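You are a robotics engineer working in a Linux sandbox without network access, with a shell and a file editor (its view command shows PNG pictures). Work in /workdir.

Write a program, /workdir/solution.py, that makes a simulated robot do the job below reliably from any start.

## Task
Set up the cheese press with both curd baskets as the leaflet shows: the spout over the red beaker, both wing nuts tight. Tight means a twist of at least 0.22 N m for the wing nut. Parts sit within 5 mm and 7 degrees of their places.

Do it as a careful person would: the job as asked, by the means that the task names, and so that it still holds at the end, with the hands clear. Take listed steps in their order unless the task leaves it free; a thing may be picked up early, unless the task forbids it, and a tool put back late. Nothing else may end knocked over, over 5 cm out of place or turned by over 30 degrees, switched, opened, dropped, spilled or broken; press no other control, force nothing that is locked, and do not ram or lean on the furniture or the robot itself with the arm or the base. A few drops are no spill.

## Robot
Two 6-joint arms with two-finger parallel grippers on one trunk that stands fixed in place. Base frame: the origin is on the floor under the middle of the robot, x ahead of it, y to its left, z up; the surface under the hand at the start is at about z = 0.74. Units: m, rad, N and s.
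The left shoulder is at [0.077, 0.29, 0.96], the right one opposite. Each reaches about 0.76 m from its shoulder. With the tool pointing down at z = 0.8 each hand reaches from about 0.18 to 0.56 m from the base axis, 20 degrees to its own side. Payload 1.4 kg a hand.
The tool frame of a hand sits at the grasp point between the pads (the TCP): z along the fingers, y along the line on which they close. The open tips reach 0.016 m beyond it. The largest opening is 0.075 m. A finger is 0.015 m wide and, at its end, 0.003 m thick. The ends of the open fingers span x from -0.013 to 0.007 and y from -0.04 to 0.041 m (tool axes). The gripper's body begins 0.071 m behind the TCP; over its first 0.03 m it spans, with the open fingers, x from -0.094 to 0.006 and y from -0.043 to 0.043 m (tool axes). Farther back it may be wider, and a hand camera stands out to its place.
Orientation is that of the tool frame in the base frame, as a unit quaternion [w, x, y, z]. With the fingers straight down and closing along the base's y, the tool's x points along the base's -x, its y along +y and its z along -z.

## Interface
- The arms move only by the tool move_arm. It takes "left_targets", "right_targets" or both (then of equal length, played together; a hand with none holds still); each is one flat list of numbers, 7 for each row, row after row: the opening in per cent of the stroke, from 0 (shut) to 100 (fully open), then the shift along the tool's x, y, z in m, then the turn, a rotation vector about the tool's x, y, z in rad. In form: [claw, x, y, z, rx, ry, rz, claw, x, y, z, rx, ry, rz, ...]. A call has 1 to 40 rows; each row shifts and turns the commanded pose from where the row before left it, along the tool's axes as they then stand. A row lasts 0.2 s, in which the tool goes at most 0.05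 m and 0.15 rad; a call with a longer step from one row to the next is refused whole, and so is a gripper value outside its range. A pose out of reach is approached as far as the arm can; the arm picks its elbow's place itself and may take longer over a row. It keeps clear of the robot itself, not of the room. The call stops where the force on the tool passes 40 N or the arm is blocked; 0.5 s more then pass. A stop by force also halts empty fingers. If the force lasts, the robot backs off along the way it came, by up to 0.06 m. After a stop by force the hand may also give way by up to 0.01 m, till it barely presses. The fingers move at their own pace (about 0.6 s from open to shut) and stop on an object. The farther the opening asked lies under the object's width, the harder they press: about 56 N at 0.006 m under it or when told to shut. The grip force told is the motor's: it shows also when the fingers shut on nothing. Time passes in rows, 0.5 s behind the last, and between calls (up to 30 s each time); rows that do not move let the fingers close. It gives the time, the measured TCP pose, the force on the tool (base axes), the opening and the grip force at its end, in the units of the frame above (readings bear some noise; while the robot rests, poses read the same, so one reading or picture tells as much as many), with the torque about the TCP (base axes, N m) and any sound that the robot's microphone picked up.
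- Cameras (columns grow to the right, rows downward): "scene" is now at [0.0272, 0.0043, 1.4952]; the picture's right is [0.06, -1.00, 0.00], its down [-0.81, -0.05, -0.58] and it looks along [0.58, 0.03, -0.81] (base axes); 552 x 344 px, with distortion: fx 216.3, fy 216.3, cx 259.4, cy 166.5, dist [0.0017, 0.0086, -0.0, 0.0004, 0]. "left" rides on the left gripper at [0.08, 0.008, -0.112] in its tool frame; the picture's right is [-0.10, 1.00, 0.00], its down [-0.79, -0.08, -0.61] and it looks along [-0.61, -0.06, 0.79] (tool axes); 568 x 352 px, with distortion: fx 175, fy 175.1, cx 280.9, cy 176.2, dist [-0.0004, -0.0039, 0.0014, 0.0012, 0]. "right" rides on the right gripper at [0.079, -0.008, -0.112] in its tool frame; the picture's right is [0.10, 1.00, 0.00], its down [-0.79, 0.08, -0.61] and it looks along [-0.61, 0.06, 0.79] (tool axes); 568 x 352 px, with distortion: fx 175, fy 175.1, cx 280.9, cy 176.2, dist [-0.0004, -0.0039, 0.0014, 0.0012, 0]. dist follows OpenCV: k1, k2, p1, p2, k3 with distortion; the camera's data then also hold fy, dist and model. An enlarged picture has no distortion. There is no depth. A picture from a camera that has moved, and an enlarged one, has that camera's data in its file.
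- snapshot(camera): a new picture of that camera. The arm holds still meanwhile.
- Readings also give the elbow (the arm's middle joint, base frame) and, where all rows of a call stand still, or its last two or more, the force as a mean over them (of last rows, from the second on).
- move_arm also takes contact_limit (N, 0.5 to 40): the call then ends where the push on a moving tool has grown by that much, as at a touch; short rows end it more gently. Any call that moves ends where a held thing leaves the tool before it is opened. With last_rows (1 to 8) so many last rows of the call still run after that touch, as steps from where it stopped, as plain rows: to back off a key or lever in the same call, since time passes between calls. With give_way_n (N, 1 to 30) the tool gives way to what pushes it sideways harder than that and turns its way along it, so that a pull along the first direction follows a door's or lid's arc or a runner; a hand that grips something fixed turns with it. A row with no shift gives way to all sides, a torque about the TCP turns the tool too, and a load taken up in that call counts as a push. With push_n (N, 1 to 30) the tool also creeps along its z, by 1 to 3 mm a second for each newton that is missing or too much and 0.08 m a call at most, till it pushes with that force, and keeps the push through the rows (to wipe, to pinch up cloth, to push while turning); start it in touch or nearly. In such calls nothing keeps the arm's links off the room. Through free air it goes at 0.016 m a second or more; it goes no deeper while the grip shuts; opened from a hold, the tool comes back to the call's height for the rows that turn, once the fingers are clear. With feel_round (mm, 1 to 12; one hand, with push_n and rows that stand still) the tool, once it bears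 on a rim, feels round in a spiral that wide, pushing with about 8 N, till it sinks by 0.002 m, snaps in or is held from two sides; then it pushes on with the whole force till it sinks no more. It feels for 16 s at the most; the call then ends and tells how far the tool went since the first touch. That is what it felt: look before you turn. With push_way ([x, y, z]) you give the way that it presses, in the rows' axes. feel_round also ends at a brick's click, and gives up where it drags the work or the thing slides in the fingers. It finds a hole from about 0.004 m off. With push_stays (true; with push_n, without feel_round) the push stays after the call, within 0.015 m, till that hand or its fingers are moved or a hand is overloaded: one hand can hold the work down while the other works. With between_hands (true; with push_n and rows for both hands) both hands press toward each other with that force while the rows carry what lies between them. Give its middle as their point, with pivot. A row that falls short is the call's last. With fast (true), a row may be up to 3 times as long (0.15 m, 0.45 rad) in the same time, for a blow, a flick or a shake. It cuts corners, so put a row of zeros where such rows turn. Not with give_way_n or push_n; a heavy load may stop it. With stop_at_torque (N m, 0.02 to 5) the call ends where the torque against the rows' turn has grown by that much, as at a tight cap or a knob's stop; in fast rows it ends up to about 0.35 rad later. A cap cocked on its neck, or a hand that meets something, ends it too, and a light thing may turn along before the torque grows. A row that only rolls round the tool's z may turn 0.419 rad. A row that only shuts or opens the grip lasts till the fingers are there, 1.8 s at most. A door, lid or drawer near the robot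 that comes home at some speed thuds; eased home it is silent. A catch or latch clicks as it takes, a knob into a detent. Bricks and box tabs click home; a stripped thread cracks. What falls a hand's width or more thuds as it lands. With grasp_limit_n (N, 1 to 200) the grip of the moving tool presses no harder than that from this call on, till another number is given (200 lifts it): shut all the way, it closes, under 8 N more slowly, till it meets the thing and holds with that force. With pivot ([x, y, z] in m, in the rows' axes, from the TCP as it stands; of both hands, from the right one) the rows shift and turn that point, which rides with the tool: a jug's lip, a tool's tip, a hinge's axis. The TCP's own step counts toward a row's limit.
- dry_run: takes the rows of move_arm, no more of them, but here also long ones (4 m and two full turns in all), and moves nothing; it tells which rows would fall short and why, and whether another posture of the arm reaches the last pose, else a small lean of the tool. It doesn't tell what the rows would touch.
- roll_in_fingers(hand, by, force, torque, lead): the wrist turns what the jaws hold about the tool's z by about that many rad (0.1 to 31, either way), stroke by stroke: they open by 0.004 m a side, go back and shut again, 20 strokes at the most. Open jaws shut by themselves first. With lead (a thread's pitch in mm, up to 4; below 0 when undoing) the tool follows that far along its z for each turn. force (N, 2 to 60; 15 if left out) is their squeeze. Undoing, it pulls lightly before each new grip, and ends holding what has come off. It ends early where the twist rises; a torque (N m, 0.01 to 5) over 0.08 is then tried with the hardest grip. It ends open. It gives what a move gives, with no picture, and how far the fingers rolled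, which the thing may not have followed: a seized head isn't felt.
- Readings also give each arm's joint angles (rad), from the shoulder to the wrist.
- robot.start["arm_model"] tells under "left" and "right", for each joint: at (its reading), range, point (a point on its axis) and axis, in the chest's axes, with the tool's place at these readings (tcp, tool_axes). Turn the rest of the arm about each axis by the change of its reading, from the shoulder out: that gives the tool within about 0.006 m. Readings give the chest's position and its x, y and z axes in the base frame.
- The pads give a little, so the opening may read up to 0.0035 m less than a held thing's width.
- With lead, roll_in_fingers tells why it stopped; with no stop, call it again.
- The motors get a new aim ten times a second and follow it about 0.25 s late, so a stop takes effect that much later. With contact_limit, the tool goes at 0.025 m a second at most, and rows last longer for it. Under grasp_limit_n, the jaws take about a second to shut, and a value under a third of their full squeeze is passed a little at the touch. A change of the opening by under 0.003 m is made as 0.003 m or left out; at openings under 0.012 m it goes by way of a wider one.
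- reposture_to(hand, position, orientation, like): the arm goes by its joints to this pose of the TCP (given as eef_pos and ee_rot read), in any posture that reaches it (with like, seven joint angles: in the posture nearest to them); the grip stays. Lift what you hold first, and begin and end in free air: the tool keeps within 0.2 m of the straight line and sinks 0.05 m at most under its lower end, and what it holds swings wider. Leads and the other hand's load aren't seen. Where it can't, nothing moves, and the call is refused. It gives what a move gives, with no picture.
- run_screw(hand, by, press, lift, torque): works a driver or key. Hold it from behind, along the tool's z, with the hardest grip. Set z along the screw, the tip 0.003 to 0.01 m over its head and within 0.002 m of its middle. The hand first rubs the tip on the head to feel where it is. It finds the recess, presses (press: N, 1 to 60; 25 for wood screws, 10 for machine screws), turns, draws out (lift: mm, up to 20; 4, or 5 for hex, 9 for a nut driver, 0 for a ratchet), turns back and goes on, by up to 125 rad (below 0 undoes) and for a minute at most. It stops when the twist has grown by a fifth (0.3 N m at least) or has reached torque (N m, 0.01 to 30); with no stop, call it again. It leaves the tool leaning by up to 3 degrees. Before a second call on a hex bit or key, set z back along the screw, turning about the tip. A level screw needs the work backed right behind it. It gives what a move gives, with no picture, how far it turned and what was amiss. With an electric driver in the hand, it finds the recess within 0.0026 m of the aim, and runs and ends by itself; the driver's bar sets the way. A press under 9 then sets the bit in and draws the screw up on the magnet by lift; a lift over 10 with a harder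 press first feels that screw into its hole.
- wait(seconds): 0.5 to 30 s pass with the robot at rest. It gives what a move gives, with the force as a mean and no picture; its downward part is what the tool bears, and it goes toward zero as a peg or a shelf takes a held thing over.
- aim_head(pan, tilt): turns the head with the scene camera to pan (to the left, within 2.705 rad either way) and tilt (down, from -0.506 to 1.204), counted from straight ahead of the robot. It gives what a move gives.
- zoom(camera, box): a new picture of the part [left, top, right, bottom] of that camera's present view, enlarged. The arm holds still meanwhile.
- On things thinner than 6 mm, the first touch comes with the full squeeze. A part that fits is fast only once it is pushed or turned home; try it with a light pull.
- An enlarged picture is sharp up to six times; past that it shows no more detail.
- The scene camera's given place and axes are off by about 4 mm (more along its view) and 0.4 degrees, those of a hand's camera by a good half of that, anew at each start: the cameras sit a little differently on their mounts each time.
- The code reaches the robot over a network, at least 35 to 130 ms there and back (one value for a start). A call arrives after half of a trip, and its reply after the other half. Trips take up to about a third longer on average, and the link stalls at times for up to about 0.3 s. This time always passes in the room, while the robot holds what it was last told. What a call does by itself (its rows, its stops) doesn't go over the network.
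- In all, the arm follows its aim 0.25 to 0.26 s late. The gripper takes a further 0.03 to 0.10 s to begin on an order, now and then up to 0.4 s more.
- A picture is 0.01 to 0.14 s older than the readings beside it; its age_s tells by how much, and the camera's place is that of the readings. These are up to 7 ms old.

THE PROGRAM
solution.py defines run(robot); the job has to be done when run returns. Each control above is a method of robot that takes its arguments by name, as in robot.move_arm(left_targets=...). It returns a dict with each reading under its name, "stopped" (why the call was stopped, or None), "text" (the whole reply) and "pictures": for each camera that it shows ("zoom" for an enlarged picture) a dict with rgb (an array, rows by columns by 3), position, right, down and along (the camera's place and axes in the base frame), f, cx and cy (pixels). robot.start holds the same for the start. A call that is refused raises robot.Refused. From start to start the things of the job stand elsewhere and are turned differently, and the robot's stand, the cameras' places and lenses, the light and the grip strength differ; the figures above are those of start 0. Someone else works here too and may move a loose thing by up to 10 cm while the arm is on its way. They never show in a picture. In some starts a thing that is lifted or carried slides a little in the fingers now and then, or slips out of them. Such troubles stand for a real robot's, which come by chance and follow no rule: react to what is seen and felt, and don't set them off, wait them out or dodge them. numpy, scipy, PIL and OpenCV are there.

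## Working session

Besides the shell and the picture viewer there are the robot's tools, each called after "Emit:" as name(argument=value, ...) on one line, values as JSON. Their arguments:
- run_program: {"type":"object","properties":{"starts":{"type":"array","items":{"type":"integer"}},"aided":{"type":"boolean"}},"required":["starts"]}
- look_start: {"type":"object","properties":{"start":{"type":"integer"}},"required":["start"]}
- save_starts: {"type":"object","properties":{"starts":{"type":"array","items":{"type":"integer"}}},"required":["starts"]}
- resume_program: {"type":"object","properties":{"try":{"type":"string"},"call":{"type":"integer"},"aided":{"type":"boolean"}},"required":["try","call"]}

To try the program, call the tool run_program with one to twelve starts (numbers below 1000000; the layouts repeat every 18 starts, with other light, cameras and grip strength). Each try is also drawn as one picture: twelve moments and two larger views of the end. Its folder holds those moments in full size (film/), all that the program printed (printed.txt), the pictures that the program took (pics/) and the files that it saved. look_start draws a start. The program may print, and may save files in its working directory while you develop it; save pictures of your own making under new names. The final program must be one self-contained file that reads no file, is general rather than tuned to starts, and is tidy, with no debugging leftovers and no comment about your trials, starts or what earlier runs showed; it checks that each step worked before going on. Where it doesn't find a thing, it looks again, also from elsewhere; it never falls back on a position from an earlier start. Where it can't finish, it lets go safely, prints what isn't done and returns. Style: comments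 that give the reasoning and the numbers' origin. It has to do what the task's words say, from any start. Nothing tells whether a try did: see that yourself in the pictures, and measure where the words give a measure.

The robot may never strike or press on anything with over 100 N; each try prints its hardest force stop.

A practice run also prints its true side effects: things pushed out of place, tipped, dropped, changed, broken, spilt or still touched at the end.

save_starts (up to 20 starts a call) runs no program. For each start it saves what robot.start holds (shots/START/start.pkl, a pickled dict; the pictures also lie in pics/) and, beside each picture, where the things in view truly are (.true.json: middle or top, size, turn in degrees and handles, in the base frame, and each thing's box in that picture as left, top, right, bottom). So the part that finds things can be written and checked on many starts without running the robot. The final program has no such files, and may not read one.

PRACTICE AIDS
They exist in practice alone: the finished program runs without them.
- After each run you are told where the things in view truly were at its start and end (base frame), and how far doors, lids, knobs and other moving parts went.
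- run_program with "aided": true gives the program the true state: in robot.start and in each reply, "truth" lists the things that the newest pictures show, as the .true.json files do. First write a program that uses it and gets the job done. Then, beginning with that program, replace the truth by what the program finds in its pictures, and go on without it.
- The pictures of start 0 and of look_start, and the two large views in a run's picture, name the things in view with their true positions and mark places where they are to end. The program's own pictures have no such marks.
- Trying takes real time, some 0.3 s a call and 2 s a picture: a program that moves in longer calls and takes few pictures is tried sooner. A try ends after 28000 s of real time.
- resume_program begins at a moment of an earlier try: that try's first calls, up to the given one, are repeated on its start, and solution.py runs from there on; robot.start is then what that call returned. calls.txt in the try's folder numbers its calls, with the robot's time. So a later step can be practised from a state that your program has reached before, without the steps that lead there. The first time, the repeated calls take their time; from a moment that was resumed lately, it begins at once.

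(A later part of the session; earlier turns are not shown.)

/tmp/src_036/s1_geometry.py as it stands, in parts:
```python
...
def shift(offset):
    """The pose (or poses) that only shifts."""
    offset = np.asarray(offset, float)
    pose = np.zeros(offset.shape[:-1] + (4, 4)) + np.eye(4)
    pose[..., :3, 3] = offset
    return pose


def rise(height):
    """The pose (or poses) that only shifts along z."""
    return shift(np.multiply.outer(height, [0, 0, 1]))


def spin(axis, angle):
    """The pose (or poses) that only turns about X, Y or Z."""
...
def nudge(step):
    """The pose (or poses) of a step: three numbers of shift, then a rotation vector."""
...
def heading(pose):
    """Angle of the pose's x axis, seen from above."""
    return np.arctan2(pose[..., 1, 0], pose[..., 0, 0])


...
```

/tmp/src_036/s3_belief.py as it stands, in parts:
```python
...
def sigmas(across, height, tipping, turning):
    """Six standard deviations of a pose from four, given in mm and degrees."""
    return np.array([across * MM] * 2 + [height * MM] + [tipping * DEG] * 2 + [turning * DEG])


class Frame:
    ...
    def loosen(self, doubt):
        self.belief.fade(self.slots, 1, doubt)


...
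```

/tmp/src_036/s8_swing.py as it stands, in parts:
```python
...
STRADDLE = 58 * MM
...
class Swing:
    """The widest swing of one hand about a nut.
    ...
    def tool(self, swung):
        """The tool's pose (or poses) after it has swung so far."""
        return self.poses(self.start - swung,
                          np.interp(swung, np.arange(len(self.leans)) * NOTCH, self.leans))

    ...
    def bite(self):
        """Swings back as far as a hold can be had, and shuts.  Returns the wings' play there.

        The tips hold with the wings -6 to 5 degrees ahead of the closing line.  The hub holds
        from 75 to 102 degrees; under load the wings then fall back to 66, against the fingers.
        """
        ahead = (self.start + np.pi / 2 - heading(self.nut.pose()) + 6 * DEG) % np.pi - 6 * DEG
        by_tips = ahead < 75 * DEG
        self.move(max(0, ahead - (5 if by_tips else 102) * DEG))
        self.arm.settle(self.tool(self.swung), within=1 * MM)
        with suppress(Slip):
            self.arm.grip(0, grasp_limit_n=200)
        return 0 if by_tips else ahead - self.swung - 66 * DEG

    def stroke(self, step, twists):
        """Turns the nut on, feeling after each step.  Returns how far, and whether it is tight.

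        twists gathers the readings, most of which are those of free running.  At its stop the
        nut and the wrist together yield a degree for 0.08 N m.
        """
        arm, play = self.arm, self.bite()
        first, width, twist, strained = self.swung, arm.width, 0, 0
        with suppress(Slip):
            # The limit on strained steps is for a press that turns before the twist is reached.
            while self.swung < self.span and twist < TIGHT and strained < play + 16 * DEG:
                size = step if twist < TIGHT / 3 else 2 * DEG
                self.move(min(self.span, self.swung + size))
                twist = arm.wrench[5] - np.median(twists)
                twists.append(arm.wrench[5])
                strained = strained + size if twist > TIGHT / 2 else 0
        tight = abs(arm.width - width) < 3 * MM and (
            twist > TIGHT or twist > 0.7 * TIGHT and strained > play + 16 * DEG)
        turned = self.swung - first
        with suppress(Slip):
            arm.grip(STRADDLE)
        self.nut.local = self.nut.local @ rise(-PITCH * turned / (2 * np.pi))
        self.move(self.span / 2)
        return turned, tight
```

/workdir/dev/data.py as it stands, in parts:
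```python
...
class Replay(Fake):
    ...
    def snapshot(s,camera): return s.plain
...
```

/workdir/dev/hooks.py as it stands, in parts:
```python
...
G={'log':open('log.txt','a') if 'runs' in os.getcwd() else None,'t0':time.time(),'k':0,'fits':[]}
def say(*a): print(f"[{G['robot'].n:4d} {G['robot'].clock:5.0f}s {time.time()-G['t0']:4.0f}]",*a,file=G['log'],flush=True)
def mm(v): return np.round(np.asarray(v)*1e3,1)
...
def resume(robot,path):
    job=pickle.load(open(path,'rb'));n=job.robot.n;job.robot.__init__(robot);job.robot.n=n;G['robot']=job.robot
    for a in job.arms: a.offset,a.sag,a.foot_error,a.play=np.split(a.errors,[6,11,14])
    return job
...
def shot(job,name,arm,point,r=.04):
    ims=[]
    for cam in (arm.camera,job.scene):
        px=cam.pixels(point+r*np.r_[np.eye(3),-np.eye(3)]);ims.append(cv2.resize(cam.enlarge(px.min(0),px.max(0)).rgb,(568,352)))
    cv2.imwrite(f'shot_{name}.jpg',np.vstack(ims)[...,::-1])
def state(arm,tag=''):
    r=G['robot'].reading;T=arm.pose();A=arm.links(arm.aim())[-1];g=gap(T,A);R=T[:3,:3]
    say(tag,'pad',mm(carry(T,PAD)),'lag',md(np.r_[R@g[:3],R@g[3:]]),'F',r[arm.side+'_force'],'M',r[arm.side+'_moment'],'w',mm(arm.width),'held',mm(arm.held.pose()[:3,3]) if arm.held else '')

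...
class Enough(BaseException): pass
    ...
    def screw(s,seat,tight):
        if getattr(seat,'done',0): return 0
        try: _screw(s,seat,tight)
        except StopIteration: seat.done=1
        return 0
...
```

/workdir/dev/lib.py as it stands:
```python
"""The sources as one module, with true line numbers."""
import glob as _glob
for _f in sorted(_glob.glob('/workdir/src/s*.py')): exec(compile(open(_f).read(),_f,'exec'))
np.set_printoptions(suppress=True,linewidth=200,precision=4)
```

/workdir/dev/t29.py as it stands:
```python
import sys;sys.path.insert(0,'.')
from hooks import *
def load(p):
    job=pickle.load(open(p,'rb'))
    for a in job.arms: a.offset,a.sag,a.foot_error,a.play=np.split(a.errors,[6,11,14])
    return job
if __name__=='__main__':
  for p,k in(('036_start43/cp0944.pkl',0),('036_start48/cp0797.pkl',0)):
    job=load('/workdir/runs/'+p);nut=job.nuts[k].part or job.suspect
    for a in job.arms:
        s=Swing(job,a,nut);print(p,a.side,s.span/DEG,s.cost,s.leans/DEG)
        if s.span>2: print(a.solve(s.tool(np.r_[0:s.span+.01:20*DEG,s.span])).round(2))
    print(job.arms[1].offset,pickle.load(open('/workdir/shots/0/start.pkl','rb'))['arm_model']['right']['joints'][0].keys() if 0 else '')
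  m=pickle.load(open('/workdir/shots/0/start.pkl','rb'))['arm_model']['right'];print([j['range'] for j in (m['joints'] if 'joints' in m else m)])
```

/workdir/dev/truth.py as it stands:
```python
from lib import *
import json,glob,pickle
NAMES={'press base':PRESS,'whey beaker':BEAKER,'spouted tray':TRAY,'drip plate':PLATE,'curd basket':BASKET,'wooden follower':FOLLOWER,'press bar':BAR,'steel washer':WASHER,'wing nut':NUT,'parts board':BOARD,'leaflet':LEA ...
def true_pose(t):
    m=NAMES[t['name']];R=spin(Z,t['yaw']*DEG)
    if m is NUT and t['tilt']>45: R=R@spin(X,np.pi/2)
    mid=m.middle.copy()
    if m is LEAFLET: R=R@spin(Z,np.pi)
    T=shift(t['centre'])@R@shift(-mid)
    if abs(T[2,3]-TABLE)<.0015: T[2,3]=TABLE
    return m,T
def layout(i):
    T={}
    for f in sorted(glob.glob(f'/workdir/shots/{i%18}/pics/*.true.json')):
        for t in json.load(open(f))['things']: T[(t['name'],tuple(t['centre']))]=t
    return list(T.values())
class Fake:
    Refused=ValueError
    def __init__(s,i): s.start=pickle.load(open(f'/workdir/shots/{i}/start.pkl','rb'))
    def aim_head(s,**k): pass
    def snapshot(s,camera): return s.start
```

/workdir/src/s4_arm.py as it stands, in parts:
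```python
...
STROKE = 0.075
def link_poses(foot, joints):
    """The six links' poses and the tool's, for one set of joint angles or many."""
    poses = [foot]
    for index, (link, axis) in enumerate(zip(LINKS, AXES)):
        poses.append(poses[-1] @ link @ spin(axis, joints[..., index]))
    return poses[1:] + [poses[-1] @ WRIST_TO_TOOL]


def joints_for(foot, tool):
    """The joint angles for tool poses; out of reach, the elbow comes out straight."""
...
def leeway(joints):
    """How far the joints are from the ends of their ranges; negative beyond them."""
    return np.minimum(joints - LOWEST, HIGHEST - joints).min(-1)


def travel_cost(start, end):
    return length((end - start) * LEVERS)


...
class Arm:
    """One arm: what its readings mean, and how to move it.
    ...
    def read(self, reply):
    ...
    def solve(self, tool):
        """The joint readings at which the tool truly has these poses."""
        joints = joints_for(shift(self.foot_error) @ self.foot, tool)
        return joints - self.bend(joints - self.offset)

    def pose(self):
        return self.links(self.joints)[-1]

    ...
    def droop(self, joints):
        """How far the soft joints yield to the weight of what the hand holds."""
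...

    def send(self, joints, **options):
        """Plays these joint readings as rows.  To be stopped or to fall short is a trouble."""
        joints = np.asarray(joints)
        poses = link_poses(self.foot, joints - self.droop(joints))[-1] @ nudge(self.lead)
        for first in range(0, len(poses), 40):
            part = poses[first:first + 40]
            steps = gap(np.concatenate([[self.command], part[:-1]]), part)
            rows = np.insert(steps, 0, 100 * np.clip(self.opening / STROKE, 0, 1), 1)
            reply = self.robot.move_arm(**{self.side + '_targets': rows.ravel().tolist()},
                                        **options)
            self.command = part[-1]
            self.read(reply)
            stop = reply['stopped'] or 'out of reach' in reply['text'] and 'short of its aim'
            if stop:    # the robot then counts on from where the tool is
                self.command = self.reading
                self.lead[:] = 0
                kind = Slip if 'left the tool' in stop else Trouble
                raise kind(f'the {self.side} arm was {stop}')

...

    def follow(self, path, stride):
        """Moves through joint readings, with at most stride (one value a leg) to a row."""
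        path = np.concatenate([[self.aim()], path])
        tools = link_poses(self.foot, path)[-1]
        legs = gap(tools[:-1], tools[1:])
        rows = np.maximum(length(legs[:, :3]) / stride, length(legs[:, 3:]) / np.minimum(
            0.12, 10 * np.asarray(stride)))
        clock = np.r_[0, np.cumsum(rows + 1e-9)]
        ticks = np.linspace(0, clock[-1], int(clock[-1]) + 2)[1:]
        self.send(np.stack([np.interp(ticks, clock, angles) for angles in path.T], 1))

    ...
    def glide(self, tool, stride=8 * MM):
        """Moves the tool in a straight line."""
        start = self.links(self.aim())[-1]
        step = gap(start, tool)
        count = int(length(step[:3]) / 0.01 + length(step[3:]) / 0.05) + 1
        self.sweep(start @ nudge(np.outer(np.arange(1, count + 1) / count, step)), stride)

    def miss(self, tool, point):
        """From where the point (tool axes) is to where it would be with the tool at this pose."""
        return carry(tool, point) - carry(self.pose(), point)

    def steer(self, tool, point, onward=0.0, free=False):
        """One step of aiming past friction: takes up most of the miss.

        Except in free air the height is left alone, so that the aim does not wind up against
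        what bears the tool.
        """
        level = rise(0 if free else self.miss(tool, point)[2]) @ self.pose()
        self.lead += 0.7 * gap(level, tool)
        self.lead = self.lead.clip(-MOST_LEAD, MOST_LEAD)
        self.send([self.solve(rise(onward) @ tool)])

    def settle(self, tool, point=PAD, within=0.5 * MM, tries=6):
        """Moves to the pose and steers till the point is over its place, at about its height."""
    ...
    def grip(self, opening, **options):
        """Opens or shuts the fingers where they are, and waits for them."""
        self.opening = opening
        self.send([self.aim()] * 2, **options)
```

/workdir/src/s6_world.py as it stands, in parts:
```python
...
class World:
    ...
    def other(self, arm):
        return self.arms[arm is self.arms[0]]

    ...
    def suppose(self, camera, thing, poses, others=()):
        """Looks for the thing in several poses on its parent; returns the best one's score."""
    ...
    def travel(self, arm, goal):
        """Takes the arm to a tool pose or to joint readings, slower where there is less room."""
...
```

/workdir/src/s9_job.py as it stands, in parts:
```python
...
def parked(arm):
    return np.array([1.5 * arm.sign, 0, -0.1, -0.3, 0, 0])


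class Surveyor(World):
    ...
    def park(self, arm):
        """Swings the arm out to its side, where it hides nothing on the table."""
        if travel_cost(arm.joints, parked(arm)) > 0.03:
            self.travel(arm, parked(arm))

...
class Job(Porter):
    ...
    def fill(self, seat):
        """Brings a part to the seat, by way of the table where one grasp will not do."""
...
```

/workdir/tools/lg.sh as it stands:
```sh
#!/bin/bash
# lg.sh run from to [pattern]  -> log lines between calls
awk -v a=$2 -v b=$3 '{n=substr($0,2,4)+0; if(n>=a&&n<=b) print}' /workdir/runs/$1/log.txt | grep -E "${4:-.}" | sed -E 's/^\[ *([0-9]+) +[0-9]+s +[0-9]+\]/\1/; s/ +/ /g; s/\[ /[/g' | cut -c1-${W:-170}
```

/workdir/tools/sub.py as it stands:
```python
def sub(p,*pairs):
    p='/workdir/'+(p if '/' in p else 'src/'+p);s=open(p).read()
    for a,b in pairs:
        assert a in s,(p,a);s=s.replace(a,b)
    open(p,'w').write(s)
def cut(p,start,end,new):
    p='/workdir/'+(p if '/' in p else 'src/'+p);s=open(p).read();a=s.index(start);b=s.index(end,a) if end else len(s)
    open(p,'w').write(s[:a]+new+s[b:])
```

View /workdir/view/a48.png

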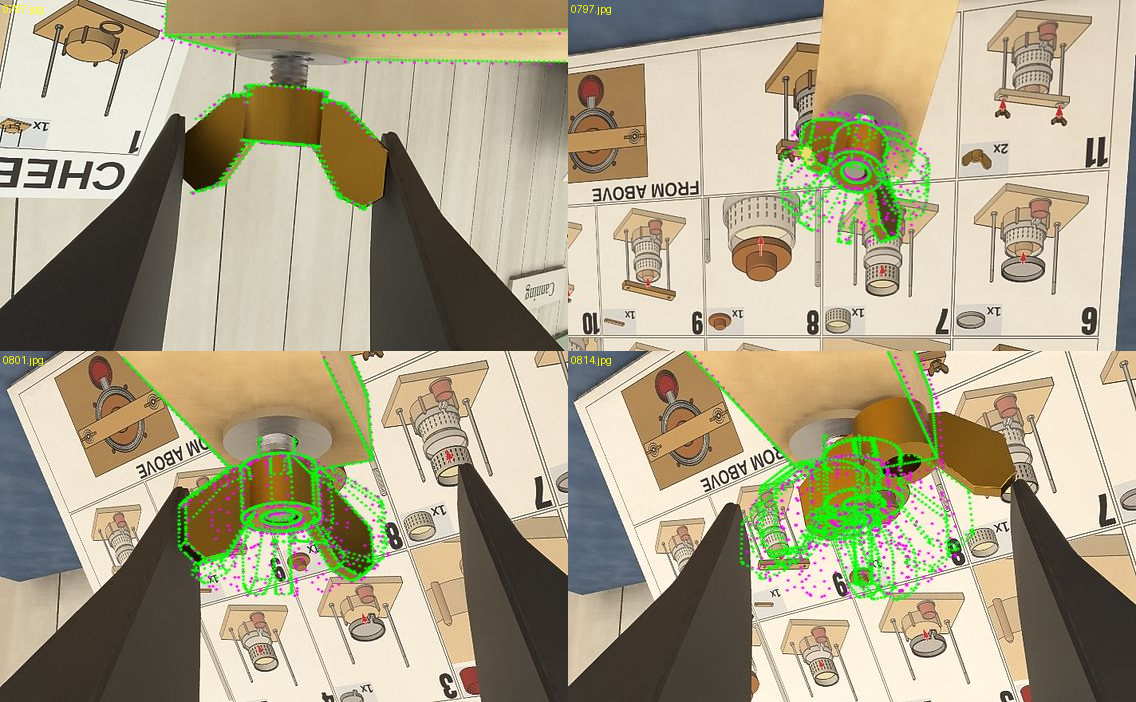

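```bash
cd /workdir && cat > /tmp/e2.py <<'E'
import sys;sys.path.insert(0,'/workdir/tools')
from sub import *
cut('s4_arm.py','    def send(self','    def follow(self','''    def led(self, poses, sign=1):
        """The poses with the lead added: its shift in the base's axes, its turn in their own."""
        return shift(sign * self.lead[:3]) @ poses @ nudge(np.r_[0, 0, 0, sign * self.lead[3:]])

    def send(self, joints, **options):
        """Plays these joint readings as rows.  To be stopped or to fall short is a trouble."""
        joints = np.asarray(joints)
        poses = self.led(link_poses(self.foot, joints - self.droop(joints))[-1])
        for first in range(0, len(poses), 40):
            part = poses[first:first + 40]
            steps = gap(np.concatenate([[self.command], part[:-1]]), part)
            rows = np.insert(steps, 0, 100 * np.clip(self.opening / STROKE, 0, 1), 1)
            reply = self.robot.move_arm(**{self.side + '_targets': rows.ravel().tolist()},
                                        **options)
            self.command = part[-1]
            self.read(reply)
            stop = reply['stopped'] or 'out of reach' in reply['text'] and 'short of its aim'
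            if stop:
                self.start_afresh(reply)
                kind = Slip if 'left the tool' in stop else Trouble
                raise kind(f'the {self.side} arm was {stop}')

    def start_afresh(self, reply):
        """After a stop the rows count on from where the tool is.

        A call that only fell short does not tell where its command has ended, so that is set.
        """
        self.command = self.reading
        self.lead[:] = 0
        if not reply['stopped'] and leeway(self.joints) > 0.01:
            with suppress(self.robot.Refused):
                self.read(self.robot.reposture_to(hand=self.side, **{
                    name: reply[f'{self.side}_{key}'] for name, key in (
                        ('position', 'eef_pos'), ('orientation', 'ee_rot'), ('like', 'joint angles'))}))

    def aim(self):
        """The joint readings that were last asked for."""
        joints = joints_for(self.foot, self.led(self.command, -1))
        return joints + self.droop(joints + self.droop(joints))

''')
sub('s4_arm.py',('''        self.lead += 0.7 * gap(level, tool)
''','''        self.lead += 0.7 * np.r_[(tool - level)[:3, 3], gap(level, tool)[3:]]
'''),('''        self.opening = opening
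        self.send([self.aim()] * 2, **options)
''','''        self.opening = opening
        try:
            self.send([self.aim()] * 2, **options)
        except Trouble:     # the call has ended early, but the arm is at ease now
            self.send([self.aim()] * 2, **options)
'''))
sub('s8_swing.py',('''        with suppress(Slip):
            self.arm.grip(0, grasp_limit_n=200)
''','''        self.arm.grip(0, grasp_limit_n=200)
'''),('''        with suppress(Slip):
            arm.grip(STRADDLE)
''','''        arm.grip(STRADDLE)
'''))
E
python /tmp/e2.py
cat > solution.py <<'E'
import sys;sys.path.insert(0,'/workdir/dev')
from hooks import *
def run(robot):
    job=resume(robot,'/workdir/runs/036_start48/cp0797.pkl')
    seat=job.nuts[0];job.fill(seat);nut=seat.part
    def tr(tag):
        r=G['robot'].snapshot(camera='scene');t=[t for t in r['truth'] if t['name']=='wing nut' and t['centre'][2]>.9]
        say(tag,'TRUTH',[(x['centre'],x['tilt'],x['yaw']) for x in t]);state(job.arms[0],'      ')
    _move=Swing.move;_grip=Arm.grip
    def move(s,end):
        if s.arm.opening==0 and end>s.swung:
            for e in np.linspace(s.swung,end,9)[1:]:
                _move(s,e);tr(f'swung {e/DEG:.0f}');shot(job,f'{G["robot"].n}',s.arm,nut.pose()[:3,3])
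        else: _move(s,end);tr(f'moved {end/DEG:.0f}')
    def grip(a,o,**k):
        tr('pre grip');shot(job,f'{G["robot"].n}',a,nut.pose()[:3,3]);_grip(a,o,**k);tr('post grip');shot(job,f'{G["robot"].n}',a,nut.pose()[:3,3])
    Swing.move=move;Arm.grip=grip
    _stroke=Swing.stroke
    def stroke(s,*a):
        say('leans',s.leans/DEG,'joints',s.arm.solve(s.tool(np.r_[0:s.span+.01:20*DEG])).round(2).tolist())
        _stroke(s,*a);raise Enough
    Swing.stroke=stroke
    try: job.screw(seat,False)
    except Enough: pass
E
```

```text
(no output)
```

Emit:
resume_program(try="036_start48", call=797, aided=true)

```text
start 48: the program ran to its end; ended at 862 s after 87 calls; force stops 0; side effects: none; picture: runs/038_start48/film.png
truly, at the start (base frame, m): press base middle [0.469, 0.103, 0.851], turned -9.0 degrees; whey beaker middle [0.266, 0.124, 0.756], turned 55.0 degrees; spouted tray middle [0.323, -0.116, 0.749], turned -92.0 degrees; drip plate middle [0.541, -0.119, 0.752], turned -90.0 degrees; curd basket middle [0.355, 0.326, 0.766], turned 96.0 degrees; wooden follower middle [0.291, 0.499, 0.756], turned -62.0 degrees; curd basket middle [0.483, 0.357, 0.766], turned -107.0 degrees; wooden follower middle [0.46, 0.566, 0.756], turned 50.0 degrees; press bar middle [0.425, -0.275, 0.749], turned -1.0 degrees; steel washer middle [0.42, -0.218, 0.757], turned -90.0 degrees; steel washer middle [0.467, -0.218, 0.757], turned -90.0 degrees; wing nut middle [0.481, -0.404, 0.748], turned -131.0 degrees; wing nut middle [0.288, -0.351, 0.748], turned 44.0 degrees; parts board middle [0.395, -0.218, 0.748], turned -90.0 degrees
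truly, at the end (base frame, m): press base middle [0.47, 0.102, 0.851], turned -10.0 degrees; whey beaker middle [0.46, 0.045, 0.779], turned 6.0 degrees; spouted tray middle [0.472, 0.116, 0.807], turned -15.0 degrees; drip plate middle [0.474, 0.126, 0.867], turned -89.0 degrees; curd basket middle [0.474, 0.126, 0.828], turned 111.0 degrees; wooden follower middle [0.474, 0.126, 0.846], turned -122.0 degrees; curd basket middle [0.475, 0.125, 0.892], turned -134.0 degrees; wooden follower middle [0.474, 0.125, 0.91], turned 0.0 degrees; press bar middle [0.475, 0.127, 0.935], turned -9.0 degrees; steel washer middle [0.56, 0.112, 0.945], turned -21.0 degrees; steel washer middle [0.386, 0.141, 0.945], turned -128.0 degrees; wing nut middle [0.481, -0.404, 0.748], turned -131.0 degrees; wing nut middle [0.561, 0.111, 0.964], turned 66.0 degrees; leaflet middle [0.786, 0.037, 0.873], turned -78.0 degrees; parts board middle [0.394, -0.218, 0.748], turned -90.0 degrees
```

```bash
cd /workdir && W=260 tools/lg.sh 038_start48 797 999 'STOPPED|TRUTH|pad|settle|leans|grip|stroke' ; ls runs/038_start48/*.jpg | tr '\n' ' '
```

```text
806 leans [80. 70. 65. 60. 55. 50. 45. 40. 35. 35. 35. 35. 35. 35. 35. 35. 35. 35. 35. 35. 35. 35. 40. 45. 50. 55. 60. 65. 70.] joints [[-0.69, 0.94, -0.71, -0.42, 1.43, 1.52], [-0.58, 0.59, -0.3, -0.94, 0.85, 0.9], [-0.45, 0.66, -0.55, -0.69, 0.38, 0.6], [-0.
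808 moved 3 TRUTH [([0.561, 0.112, 0.964], 0, -145.0)]
808 pad [565.3 122.7 961.4] lag [-1.3 -7.1 2.2] [0.2 -0.9 -0.4] F [-3.3, 6.1, -1.1] M [-0.06, 0.06, -0.06] w 57.6 held 
815 settle left miss [-0.6 -1.1 -4.5] 0.32
816 pre grip TRUTH [([0.561, 0.112, 0.964], 0, -145.0)]
816 pad [564.9 117.6 968.2] lag [-0.6 -1.1 -4.5] [0.2 0.1 -0.2] F [-1.2, 4.2, -3.3] M [0.0, -0.09, 0.0] w 57.6 held 
819 grip left 0.0 -> 15.4 60.3N
820 post grip TRUTH [([0.561, 0.111, 0.965], 1, -145.0)]
820 pad [565.2 116.7 965.9] lag [-0.9 -0.3 -2.2] [0.4 0.3 0. ] F [-0.8, 2.1, 0.0] M [-0.04, -0.11, 0.02] w 15.4 held 
826 swung 20 TRUTH [([0.561, 0.112, 0.966], 7, -167.0)]
826 pad [568.5 116.6 965.2] lag [-4.9 -2. -2.1] [-0. 1.5 -1.1] F [7.3, -7.4, 3.2] M [0.08, 0.01, 0.12] w 14.6 held 
830 swung 37 TRUTH [([0.562, 0.113, 0.967], 14, 175.0)]
830 pad [570.8 114.4 963.6] lag [-9.1 -1.2 -0.4] [0.8 2.2 -1.4] F [-6.4, 3.4, -3.6] M [0.01, -0.27, 0.05] w 14.8 held 
836 swung 54 TRUTH [([0.563, 0.112, 0.968], 16, 158.0)]
836 pad [572.2 112.4 964.1] lag [-10.8 0.7 -1. ] [1. 1.7 -1.3] F [-5.8, 3.5, -4.3] M [0.05, -0.04, 0.13] w 14.8 held 
845 swung 71 TRUTH [([0.563, 0.111, 0.968], 16, 140.0)]
845 pad [571. 107.8 965.2] lag [-9.6 5.2 -2.2] [1.3 1.4 -0.8] F [-0.7, -0.4, -5.3] M [-0.07, -0.15, 0.1] w 14.8 held 
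851 swung 89 TRUTH [([0.558, 0.113, 0.976], 17, 123.0)]
851 pad [565.7 110.1 972.1] lag [-4.4 2.9 -9. ] [1.3 0.9 -0.7] F [-2.3, 0.3, -0.2] M [-0.04, -0.11, 0.09] w 14.8 held 
855 swung 106 TRUTH [([0.557, 0.116, 0.976], 17, 105.0)]
855 pad [562.7 111.1 971.8] lag [-1.5 1.8 -8.8] [1. -0.2 -0.6] F [-12.4, 2.8, -4.3] M [0.02, -0.07, 0.12] w 14.8 held 
859 swung 123 TRUTH [([0.56, 0.116, 0.975], 3, 89.0)]
859 pad [563.6 110.8 972.2] lag [-1.8 -0. -9.2] [0.3 -0.1 -0.5] F [-1.8, -1.2, -1.5] M [0.02, -0.07, 0.15] w 14.8 held 
865 swung 140 TRUTH [([0.561, 0.113, 0.968], 14, 71.0)]
865 pad [562.7 108.3 968.3] lag [-1.6 0.2 -4.9] [-0.4 -0.1 -0. ] F [11.2, 0.2, 1.9] M [0.17, 0.05, 0.07] w 14.8 held 
868 pre grip TRUTH [([0.561, 0.113, 0.968], 14, 71.0)]
868 pad [562.7 108.5 968.5] lag [-1.6 0. -5.1] [-0.3 -0.2 -0.1] F [11.2, 0.2, 1.9] M [0.17, 0.05, 0.07] w 14.8 held 
871 grip left 58.0 -> 57.8 0.0N
872 post grip TRUTH [([0.561, 0.111, 0.964], 0, 66.0)]
872 pad [560.2 107.8 965.4] lag [0.8 0.6 -2. ] [-0.1 -1.1 0.1] F [-3.7, -0.8, -1.4] M [0.0, -0.01, -0.02] w 57.8 held 
876 moved 70 TRUTH [([0.561, 0.111, 0.964], 0, 66.0)]
876 pad [560.8 114.2 961.4] lag [0.3 -1.2 1. ] [0.6 -1. -0.3] F [9.9, -4.2, 2.3] M [0.09, 0.04, -0.09] w 57.8 held 
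876 stroke turned 137 tight False span 140 last [0.12 0.07] | est-true [0.2 2.2 -2.8] true [0.561, 0.111, 0.964] tilt 0 yaw 66.0
877 pre grip TRUTH [([0.561, 0.111, 0.964], 0, 66.0)]
877 pad [560.8 114.2 961.4] lag [0.3 -1.2 1. ] [0.6 -1. -0.3] F [9.9, -4.2, 2.3] M [0.09, 0.04, -0.09] w 57.8 held 
880 grip left 58.0 -> 57.8 0.1N
881 post grip TRUTH [([0.561, 0.111, 0.964], 0, 66.0)]
881 pad [560.8 113.7 961.2] lag [0.3 -0.6 1.2] [0.6 -1. -0.3] F [3.1, -0.9, 0.6] M [0.02, 0.03, -0.03] w 57.8 held 
runs/038_start48/shot_816.jpg runs/038_start48/shot_820.jpg runs/038_start48/shot_826.jpg runs/038_start48/shot_830.jpg runs/038_start48/shot_836.jpg runs/038_start48/shot_845.jpg runs/038_start48/shot_851.jpg runs/038_start48/shot_855.jpg runs/038_start48/shot_859.jpg runs/038_start48/shot_865.jpg runs/038_start48/shot_868.jpg runs/038_start48/shot_872.jpg runs/038_start48/shot_877.jpg runs/038_start48/shot_881.jpg 
```

```bash
cd /workdir
cat > dev/p48.py <<'E'
from hooks import *
class Bed:
    def __init__(s,robot,cp='/workdir/runs/036_start48/cp0797.pkl',k=0):
        s.job=job=resume(robot,cp);seat=job.nuts[k];job.fill(seat);s.nut=nut=seat.part
        s.sw=sw=max((Swing(job,a,nut) for a in job.arms),key=lambda w:w.span-w.cost/2);s.arm=arm=sw.arm
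        job.park(job.other(arm));arm.opening=STRADDLE;job.travel(arm,sw.tool(sw.swung)@rise(-.03));s.look();arm.glide(sw.tool(sw.swung));s.look()
    def look(s):
        G['quiet']=1;n=s.nut;n.loosen(np.diag(sigmas(.1,.3,.1,10)**2))
        sc=s.job.suppose(s.arm.camera,n,n.local@spin(Z,np.arange(6)*np.pi/6),[s.job.bar.part,s.job.press]);G['quiet']=0
        say('look',round(sc,2),'foot',mm(n.local[2,3]),'ahead',round(s.ahead()/DEG))
    def ahead(s): return (s.sw.start+np.pi/2-heading(s.nut.pose())+6*DEG)%np.pi-6*DEG
    def tr(s,tag):
        r=G['robot'].snapshot(camera='scene');t=[t for t in r['truth'] if t['name']=='wing nut' and t['centre'][2]>.9]
        say(tag,'TRUTH',[(x['centre'],x['tilt'],x['yaw']) for x in t],'miss',mm(s.arm.miss(s.sw.tool(s.sw.swung),PAD)),'Mz',s.arm.wrench[5],'w',mm(s.arm.width))
    def test(s):
        """pinch where possible near mid swing and pull"""
        a=s.ahead();c=[(abs(x-s.sw.span/2),x) for x in (a,a-90*DEG,a+90*DEG,a-np.pi) if 0<x<s.sw.span]
        s.sw.move(min(c)[1]);T=s.sw.tool(s.sw.swung);s.arm.settle(T,within=1*MM);s.arm.grip(0,grasp_limit_n=15);s.tr('  pinched')
        with suppress(Slip): s.arm.glide(rise(.008)@T,3*MM)
        s.tr('  PULLED')
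        with suppress(Slip): s.arm.glide(T,3*MM)
        s.arm.grip(STRADDLE);s.arm.lead[:]=0;s.sw.move(s.sw.span/2);s.look()
E
cat > solution.py <<'E'
import sys;sys.path.insert(0,'/workdir/dev')
from p48 import *
def run(robot):
    b=Bed(robot);sw,arm=b.sw,b.arm
    for e in (40,20,0,20,40,70,100,120,140,70):
        sw.move(e*DEG);m=mm(arm.miss(sw.tool(sw.swung),PAD));arm.read(G['robot'].wait(seconds=1));say('free',e,m,'later',mm(arm.miss(sw.tool(sw.swung),PAD)),arm.joints.round(2))
    b.look();b.test()
    a=b.ahead();sw.move(max(a-70*DEG,0));arm.grip(30*MM);b.tr('fork')
    for k in range(3):
        sw.move(sw.swung+17*DEG);b.tr(f'fork {sw.swung/DEG:.0f}')
    arm.grip(STRADDLE);sw.move(sw.span/2);b.look();b.test()
E
```

```text
(no output)
```

Emit:
resume_program(try="036_start48", call=797, aided=true)

```text
start 48: the program ran to its end; ended at 896 s after 73 calls; force stops 0; side effects: none; picture: runs/039_start48/film.png
truly, at the start (base frame, m): press base middle [0.469, 0.103, 0.851], turned -9.0 degrees; whey beaker middle [0.266, 0.124, 0.756], turned 55.0 degrees; spouted tray middle [0.323, -0.116, 0.749], turned -92.0 degrees; drip plate middle [0.541, -0.119, 0.752], turned -90.0 degrees; curd basket middle [0.355, 0.326, 0.766], turned 96.0 degrees; wooden follower middle [0.291, 0.499, 0.756], turned -62.0 degrees; curd basket middle [0.483, 0.357, 0.766], turned -107.0 degrees; wooden follower middle [0.46, 0.566, 0.756], turned 50.0 degrees; press bar middle [0.425, -0.275, 0.749], turned -1.0 degrees; steel washer middle [0.42, -0.218, 0.757], turned -90.0 degrees; steel washer middle [0.467, -0.218, 0.757], turned -90.0 degrees; wing nut middle [0.481, -0.404, 0.748], turned -131.0 degrees; wing nut middle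 [0.288, -0.351, 0.748], turned 44.0 degrees; parts board middle [0.395, -0.218, 0.748], turned -90.0 degrees
truly, at the end (base frame, m): press base middle [0.47, 0.102, 0.851], turned -10.0 degrees; whey beaker middle [0.46, 0.044, 0.779], turned 6.0 degrees; spouted tray middle [0.472, 0.116, 0.807], turned -15.0 degrees; drip plate middle [0.474, 0.126, 0.867], turned -89.0 degrees; curd basket middle [0.474, 0.126, 0.828], turned 111.0 degrees; curd basket middle [0.475, 0.125, 0.892], turned -134.0 degrees; wooden follower middle [0.474, 0.125, 0.91], turned 0.0 degrees; press bar middle [0.475, 0.126, 0.935], turned -9.0 degrees; steel washer middle [0.56, 0.112, 0.945], turned -21.0 degrees; steel washer middle [0.387, 0.141, 0.945], turned -128.0 degrees; wing nut middle [0.481, -0.404, 0.748], turned -131.0 degrees; wing nut middle [0.561, 0.111, 0.964], turned -149.0 degrees; leaflet middle [0.786, 0.037, 0.873], turned -78.0 degrees; parts board middle [0.394, -0.218, 0.748], turned -90.0 degrees
```

```bash
cd /workdir && W=200 tools/lg.sh 039_start48 797 999 'STOPPED|TRUTH|free|settle|look'
```

```text
799 look 0.85 foot 212.5 ahead 105
801 look 0.84 foot 212.6 ahead 104
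803 free 40 [-3.8 -6.8 1.3] later [-3.3 -6. 1.4] [-0.43 0.66 -0.54 -0.71 0.36 0.59]
805 free 20 [-2.8 -6.3 3. ] later [-2.8 -6.5 2.7] [-0.56 0.59 -0.29 -0.95 0.84 0.89]
807 free 0 [-2.6 -6.1 0.7] later [-2.2 -6.5 2.4] [-0.67 0.92 -0.66 -0.47 1.43 1.49]
809 free 20 [-6.6 -1.9 3.5] later [-5.1 -2.6 5.1] [-0.56 0.6 -0.29 -0.97 0.85 0.9 ]
811 free 40 [-1.2 -4.5 2.3] later [-1.3 -4.4 1.9] [-0.44 0.65 -0.53 -0.71 0.38 0.6 ]
813 free 70 [-1.3 -4.5 7.3] later [-1.4 -4.4 6.9] [-0.37 0.59 -0.4 -0.85 0.05 0.09]
815 free 100 [-2.4 -4. 1. ] later [-2.3 -3.9 1.4] [-0.3 0.65 -0.53 -0.71 -0.27 -0.41]
817 free 120 [-2. -5.4 3.8] later [-1.9 -5.3 4.1] [-0.2 0.62 -0.38 -0.84 -0.67 -0.74]
819 free 140 [-1.3 -4.6 1.3] later [-1.4 -4.7 1.8] [-0.09 0.86 -0.67 -0.49 -1.16 -1.25]
821 free 70 [-0.5 -4.6 6.1] later [-0.7 -5.1 6.7] [-0.37 0.59 -0.4 -0.84 0.04 0.09]
827 look 0.84 foot 212.5 ahead 84
832 settle left miss [-0.5 -0.3 0.6] 0.14
834 pinched TRUTH [([0.561, 0.111, 0.964], 0, -124.0)] miss [0.4 -0.1 1.4] Mz 0.01 w 43.5
836 PULLED TRUTH [([0.561, 0.111, 0.972], 0, -124.0)] miss [0.7 -0.2 -6.3] Mz 0.04 w 43.5
842 look 0.87 foot 212.6 ahead 84
845 fork TRUTH [([0.561, 0.111, 0.964], 0, -124.0)] miss [-2.2 -4.3 -0.2] Mz 0.02 w 31.4
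847 fork 31 TRUTH [([0.561, 0.111, 0.964], 0, -125.0)] miss [-2.8 -3.6 2.3] Mz 0.09 w 31.4
849 fork 48 TRUTH [([0.561, 0.111, 0.964], 0, -134.0)] miss [-4.8 -1.7 0. ] Mz 0.05 w 29.6
851 fork 65 TRUTH [([0.561, 0.111, 0.964], 0, -150.0)] miss [-5.2 -0.2 0.5] Mz 0.06 w 29.6
854 look 0.86 foot 212.6 ahead 109
862 settle left miss [-0.4 -1.1 -1.7] 0.28
864 pinched TRUTH [([0.561, 0.111, 0.964], 0, -150.0)] miss [1.3 0.1 2.1] Mz -0.01 w 43.3
866 PULLED TRUTH [([0.561, 0.111, 0.964], 0, -150.0)] miss [1.5 0.4 1.9] Mz -0.03 w 43.3
870 look 0.87 foot 212.6 ahead 109
```

```bash
cd /workdir && grep -h STOPPED runs/036_start48/log.txt | cut -c1-150; echo; for r in runs/036_start*/ runs/035_start*/; do echo -n "$r $(grep -c STOPPED $r/log.txt)  "; done; echo; grep -h STOPPED runs/036_start51/log.txt runs/030_start1/log.txt | cut -c1-150 | head; cat > dev/t31.py <<'E'
from t29 import *
import glob
for r in ('036_start48','036_start51','036_start43'):
  print(r)
  for p in sorted(glob.glob(f'/workdir/runs/{r}/cp*.pkl')):
    job=load(p);print(p[-8:-4],*[f'{a.side} {mm((a.reading-a.command)[:3,3])} {np.degrees(gap(a.command,a.reading)[3:]).round(1)} lead {mm(a.lead[:3])} {"P" if travel_cost(a.joints,parked(a))<.03 else " "} |' for a in job.arms])
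E
cd dev; python t31.py | sed -E 's/ +/ /g;s/\[ /[/g'
```

```text
[ 788   796s 1039] STOPPED stopped in row 3 (right hand): the held thing left the tool; the commanded pose is now the measured one

runs/036_start38/ 0  runs/036_start41/ 0  runs/036_start43/ 5  runs/036_start44/ 0  runs/036_start45/ 0  runs/036_start48/ 1  runs/036_start51/ 1  runs/036_start52/ 0  runs/035_start0/ 0  runs/035_start10/ 0  runs/035_start11/ 0  runs/035_start13/ 1  runs/035_start14/ 1  runs/035_start17/ 1  runs/035_start3/ 0  runs/035_start4/ 0  runs/035_start6/ 0  
[ 447   490s  633] STOPPED stopped in row 8 (right hand): the held thing left the tool; the commanded pose is now the measured one
036_start48
0008 left [0.5 -0.8 0.9] [0.1 -0.1 -0.4] lead [0. 0. 0.] P | right [0.2 1.6 -0.8] [-0.1 0.4 0.3] lead [0. 0. 0.] P |
0098 left [-1.1 2.8 -3.2] [0.3 0.1 0.1] lead [0. 0. 0.] P | right [1. 0.1 2.3] [-0. -0.4 0.1] lead [0. 0. 0.] |
0155 left [-0.7 -0.3 -4.9] [0.5 -0.2 0. ] lead [0.5 0.4 -2.1] | right [1.6 -1.6 -1.1] [0. -0. -0.3] lead [0. 0. 0.] P |
0203 left [-1. 0.8 -4.5] [0.3 0.4 0. ] lead [0. -0.2 1.5] | right [1.6 -1.6 -1.1] [0. -0. -0.3] lead [0. 0. 0.] P |
0245 left [1.2 0.7 -3.2] [-0.3 0.2 0. ] lead [0.7 1.2 1.9] | right [1.6 -1.6 -1.1] [0. -0. -0.3] lead [0. 0. 0.] P |
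0301 left [0.4 0.7 -3.4] [-0. 0.3 0.1] lead [-0.9 -0.7 0.2] | right [1.6 -1.6 -1.1] [0. -0. -0.3] lead [0. 0. 0.] P |
0357 left [-1.2 0. -0.8] [-0. 0.1 0.3] lead [0. 0. 0.] P | right [0.5 0.4 0.6] [-0.1 -0.1 0.2] lead [3.7 -2.2 0.2] |
0402 left [0.8 1.6 2.1] [0.3 -0.3 -0.1] lead [1.8 -2.2 -0.4] | right [1.7 -1. -1. ] [0.2 -0.1 -0. ] lead [0. 0. 0.] P |
0453 left [0.7 1.6 1.3] [0.2 -0. -0.3] lead [0.1 -1.2 -0.1] | right [1.7 -1. -1. ] [0.2 -0.1 -0. ] lead [0. 0. 0.] P |
0560 left [-0.6 2.2 0.5] [0.2 -0.2 -0.1] lead [-1. -1.6 -1.2] | right [0.3 -1.2 -1.2] [0.2 0.1 0.1] lead [0. 0. 0.] P |
0658 left [-0.5 1.6 0.5] [-0.2 -0.1 -0.1] lead [0. 0. 0.] P | right [1.2 1. 2.4] [-0.2 -0.3 0.1] lead [-1.7 0.2 -4.3] |
0724 left [-0.1 -0.3 2.6] [0.1 -0. -0.1] lead [-2.6 0.6 -3.3] | right [-0.3 -0.8 -0.9] [0. -0.1 0.2] lead [0. 0. 0.] P |
0797 left [1.4 5.5 0.5] [-0.1 0. -0.1] lead [0. 0. 0.] | right [0.6 -2.5 1.5] [-0.2 -0.1 -0.2] lead [0. 0. 0.] P |
0826 left [1.7 6. 0.2] [-0.3 -0.2 -0.3] lead [0. 0. 0.] | right [0.6 -2.5 1.5] [-0.2 -0.1 -0.2] lead [0. 0. 0.] P |
036_start51
0008 left [-0.6 0. -0.5] [-0.1 0.2 -0.2] lead [0. 0. 0.] P | right [0. 1.6 -0.1] [0. -0. -0.2] lead [0. 0. 0.] P |
0086 left [3.3 2.4 -0.1] [0.7 0.1 0.5] lead [0. 0. 0.] P | right [-0.1 -2.3 0.9] [-0.3 0.1 -0.3] lead [0. 0. 0.] |
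0131 left [-0.6 1.1 -4.4] [-0.2 0.4 0.1] lead [0.8 -0.5 -0.2] | right [4.7 -4.2 1. ] [0.1 -0.3 0.1] lead [0. 0. 0.] P |
0171 left [-1. 2.2 -4.3] [0. 0.6 0. ] lead [-1.1 -2.4 -0.2] | right [4.7 -4.2 1. ] [0.1 -0.3 0.1] lead [0. 0. 0.] P |
0225 left [0.3 -0.1 -5.1] [0.2 0.3 0.3] lead [2.3 -0.8 -0.4] | right [4.7 -4.2 1. ] [0.1 -0.3 0.1] lead [0. 0. 0.] P |
0274 left [1.5 1.1 -4.4] [-0.3 0.2 0.1] lead [0.2 -1.1 -2.4] | right [4.7 -4.2 1. ] [0.1 -0.3 0.1] lead [0. 0. 0.] P |
0317 left [4.7 1.2 -3.2] [0.5 -0.4 0.6] lead [0. 0. 0.] P | right [-0.5 0.1 -0.3] [0. 0.1 -0.3] lead [5.7 -0.2 0.1] |
0375 left [2.1 0.8 -2.2] [-0.3 0.2 -0.1] lead [-2.8 -1.7 -0.2] | right [2.4 -1.2 1.3] [-0.3 -0.3 -0.5] lead [0. 0. 0.] P |
0427 left [1.4 0.9 -1.2] [0.1 -0.3 0.1] lead [0.3 -0.2 -3.8] | right [2.4 -1.2 1.3] [-0.3 -0.3 -0.5] lead [0. 0. 0.] P |
0466 left [3.6 3.4 -2.3] [0.4 -0. 0.6] lead [0. 0. 0.] P | right [1.3 -3.3 -2.7] [-0.2 -0.3 -0.4] lead [0. 0. 0.] P |
0573 left [1.1 1.5 0.7] [-0.4 -0.2 0.5] lead [-0.4 -0.7 -1.4] | right [2. -4.3 -2.3] [-0.3 -0. -0.3] lead [0. 0. 0.] P |
0664 left [0.9 1.4 -0.7] [-0.2 -0.6 0.1] lead [-1.9 -0.2 -2.6] | right [2. -4.3 -2.3] [-0.3 -0. -0.3] lead [0. 0. 0.] P |
0750 left [1.7 1.3 1.3] [0.4 -0.6 -0. ] lead [0.7 -2.5 -3.1] | right [2. -4.3 -2.3] [-0.3 -0. -0.3] lead [0. 0. 0.] P |
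1034 left [1.6 0.4 -5.4] [0.4 0.1 0.1] lead [1.2 0.3 -0.6] | right [2. -4.3 -2.3] [-0.3 -0. -0.3] lead [0. 0. 0.] P |
1346 left [1.9 3.7 -2.7] [-0. -0.2 0.3] lead [0.3 1.6 -3.4] | right [2. -1.3 0. ] [-0.2 -0.1 -0.3] lead [0. 0. 0.] P |
1416 left [0.7 1.5 -4.2] [0.4 -0. 0.6] lead [0.9 -0.6 -0.8] | right [2. -1.3 0. ] [-0.2 -0.1 -0.3] lead [0. 0. 0.] P |
036_start43
0008 left [-2. -1.5 -1.2] [0.1 0.3 0.2] lead [0. 0. 0.] P | right [-1.5 0.6 -1.9] [0.1 0.4 0.5] lead [0. 0. 0.] P |
0079 left [3.3 0.5 -0.2] [0.3 -0.2 0.3] lead [0. 0. 0.] P | right [0.3 -1.6 -1.3] [-0.1 0.1 -0.2] lead [0. 0. 0.] |
0118 left [-2.2 1.6 -5.5] [-0.1 0.5 0.1] lead [1.1 0.5 1.9] | right [-0.1 -2.3 1.3] [-0.1 -0.2 -0.2] lead [0. 0. 0.] P |
0170 left [-1.2 2.1 -5.1] [0. 0.3 0.1] lead [-3.7 0.3 -4.4] | right [-0.1 -2.3 1.3] [-0.1 -0.2 -0.2] lead [0. 0. 0.] P |
0270 left [-1.5 0.7 -4.9] [0.3 0.2 -0. ] lead [0.2 -0.3 -2. ] | right [-0.1 -2.3 1.3] [-0.1 -0.2 -0.2] lead [0. 0. 0.] P |
0322 left [-1.5 0.6 -1.8] [-0. 0.5 0.1] lead [-0.5 0.4 1.5] | right [-0.1 -2.3 1.3] [-0.1 -0.2 -0.2] lead [0. 0. 0.] P |
0349 left [0.5 3.3 1.2] [0. 0.1 -0. ] lead [0. 0. 0.] P | right [3.1 -1.5 -2.2] [-0.1 0.2 -0.3] lead [0. 0. 0.] P |
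0396 left [0.5 3.3 1.2] [0. 0.1 -0. ] lead [0. 0. 0.] P | right [-0.6 -1.2 -3.2] [-0.1 -0.1 -0.1] lead [1. 1.4 0.1] |
0448 left [-1. 0.8 2.8] [0. -0. 0.2] lead [1.6 0.6 2.5] | right [1.5 -3.5 -0.4] [-0. -0. -0.5] lead [0. 0. 0.] P |
0494 left [-1.5 1.7 -3.3] [-0. 0.2 0.2] lead [2. -0.2 1.8] | right [1.5 -3.5 -0.4] [-0. -0. -0.5] lead [0. 0. 0.] P |
0514 left [3. 6.5 0.8] [-0.2 -0.3 -0. ] lead [0. 0. 0.] P | right [0.8 -0.9 -1.4] [0. 0. -0.] lead [-0.6 0.1 1.1] |
0606 left [3. 6.5 0.8] [-0.2 -0.3 -0. ] lead [0. 0. 0.] P | right [-0.7 -2. -1. ] [0.2 -0.1 -0.1] lead [-5.4 -0.6 -1.8] |
0656 left [3. 6.5 0.8] [-0.2 -0.3 -0. ] lead [0. 0. 0.] P | right [-0.5 -2.2 4.3] [-0.1 -0.5 -0.2] lead [-3.9 1.5 -0.4] |
0705 left [3. 6.5 0.8] [-0.2 -0.3 -0. ] lead [0. 0. 0.] P | right [-0.9 -1.6 1.4] [-0. -0.3 -0.3] lead [-2.7 1.1 -2.2] |
0944 left [-1.2 -0. 3.4] [0.5 -0. 0.3] lead [0. 0. 0.] | right [4.2 -4.4 -4. ] [-0. -0. 0.4] lead [0. 0. 0.] P |
0971 left [0. 3.5 -1.7] [-0.2 0.1 -0.1] lead [0. 0. 0.] P | right [13.7 -9. -1.2] [0.3 -0.2 0.1] lead [0. 0. 0.] P |
0995 left [0. 3.5 -1.7] [-0.2 0.1 -0.1] lead [0. 0. 0.] P | right [12.1 -5.9 -0.2] [0.3 -0.1 0.1] lead [0. 0. 0.] P |
1062 left [-0.3 0.8 2.9] [0.1 0.4 0.3] lead [0. 0. 0.] | right [9.7 5.5 -4.1] [-0.1 -0. 0.2] lead [0. 0. 0.] P |
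1091 left [-1.4 1.7 3.6] [0.1 0.2 0.3] lead [0. 0. 0.] | right [6.6 6.9 -5.8] [0.4 -0.3 -0.2] lead [0. 0. 0.] |
1193 left [2.7 3.2 1.1] [-0.2 0.1 0. ] lead [0. 0. 0.] P | right [7.1 11.5 -8.4] [0.3 -0.2 0. ] lead [1.7 2.1 -6. ] |
```

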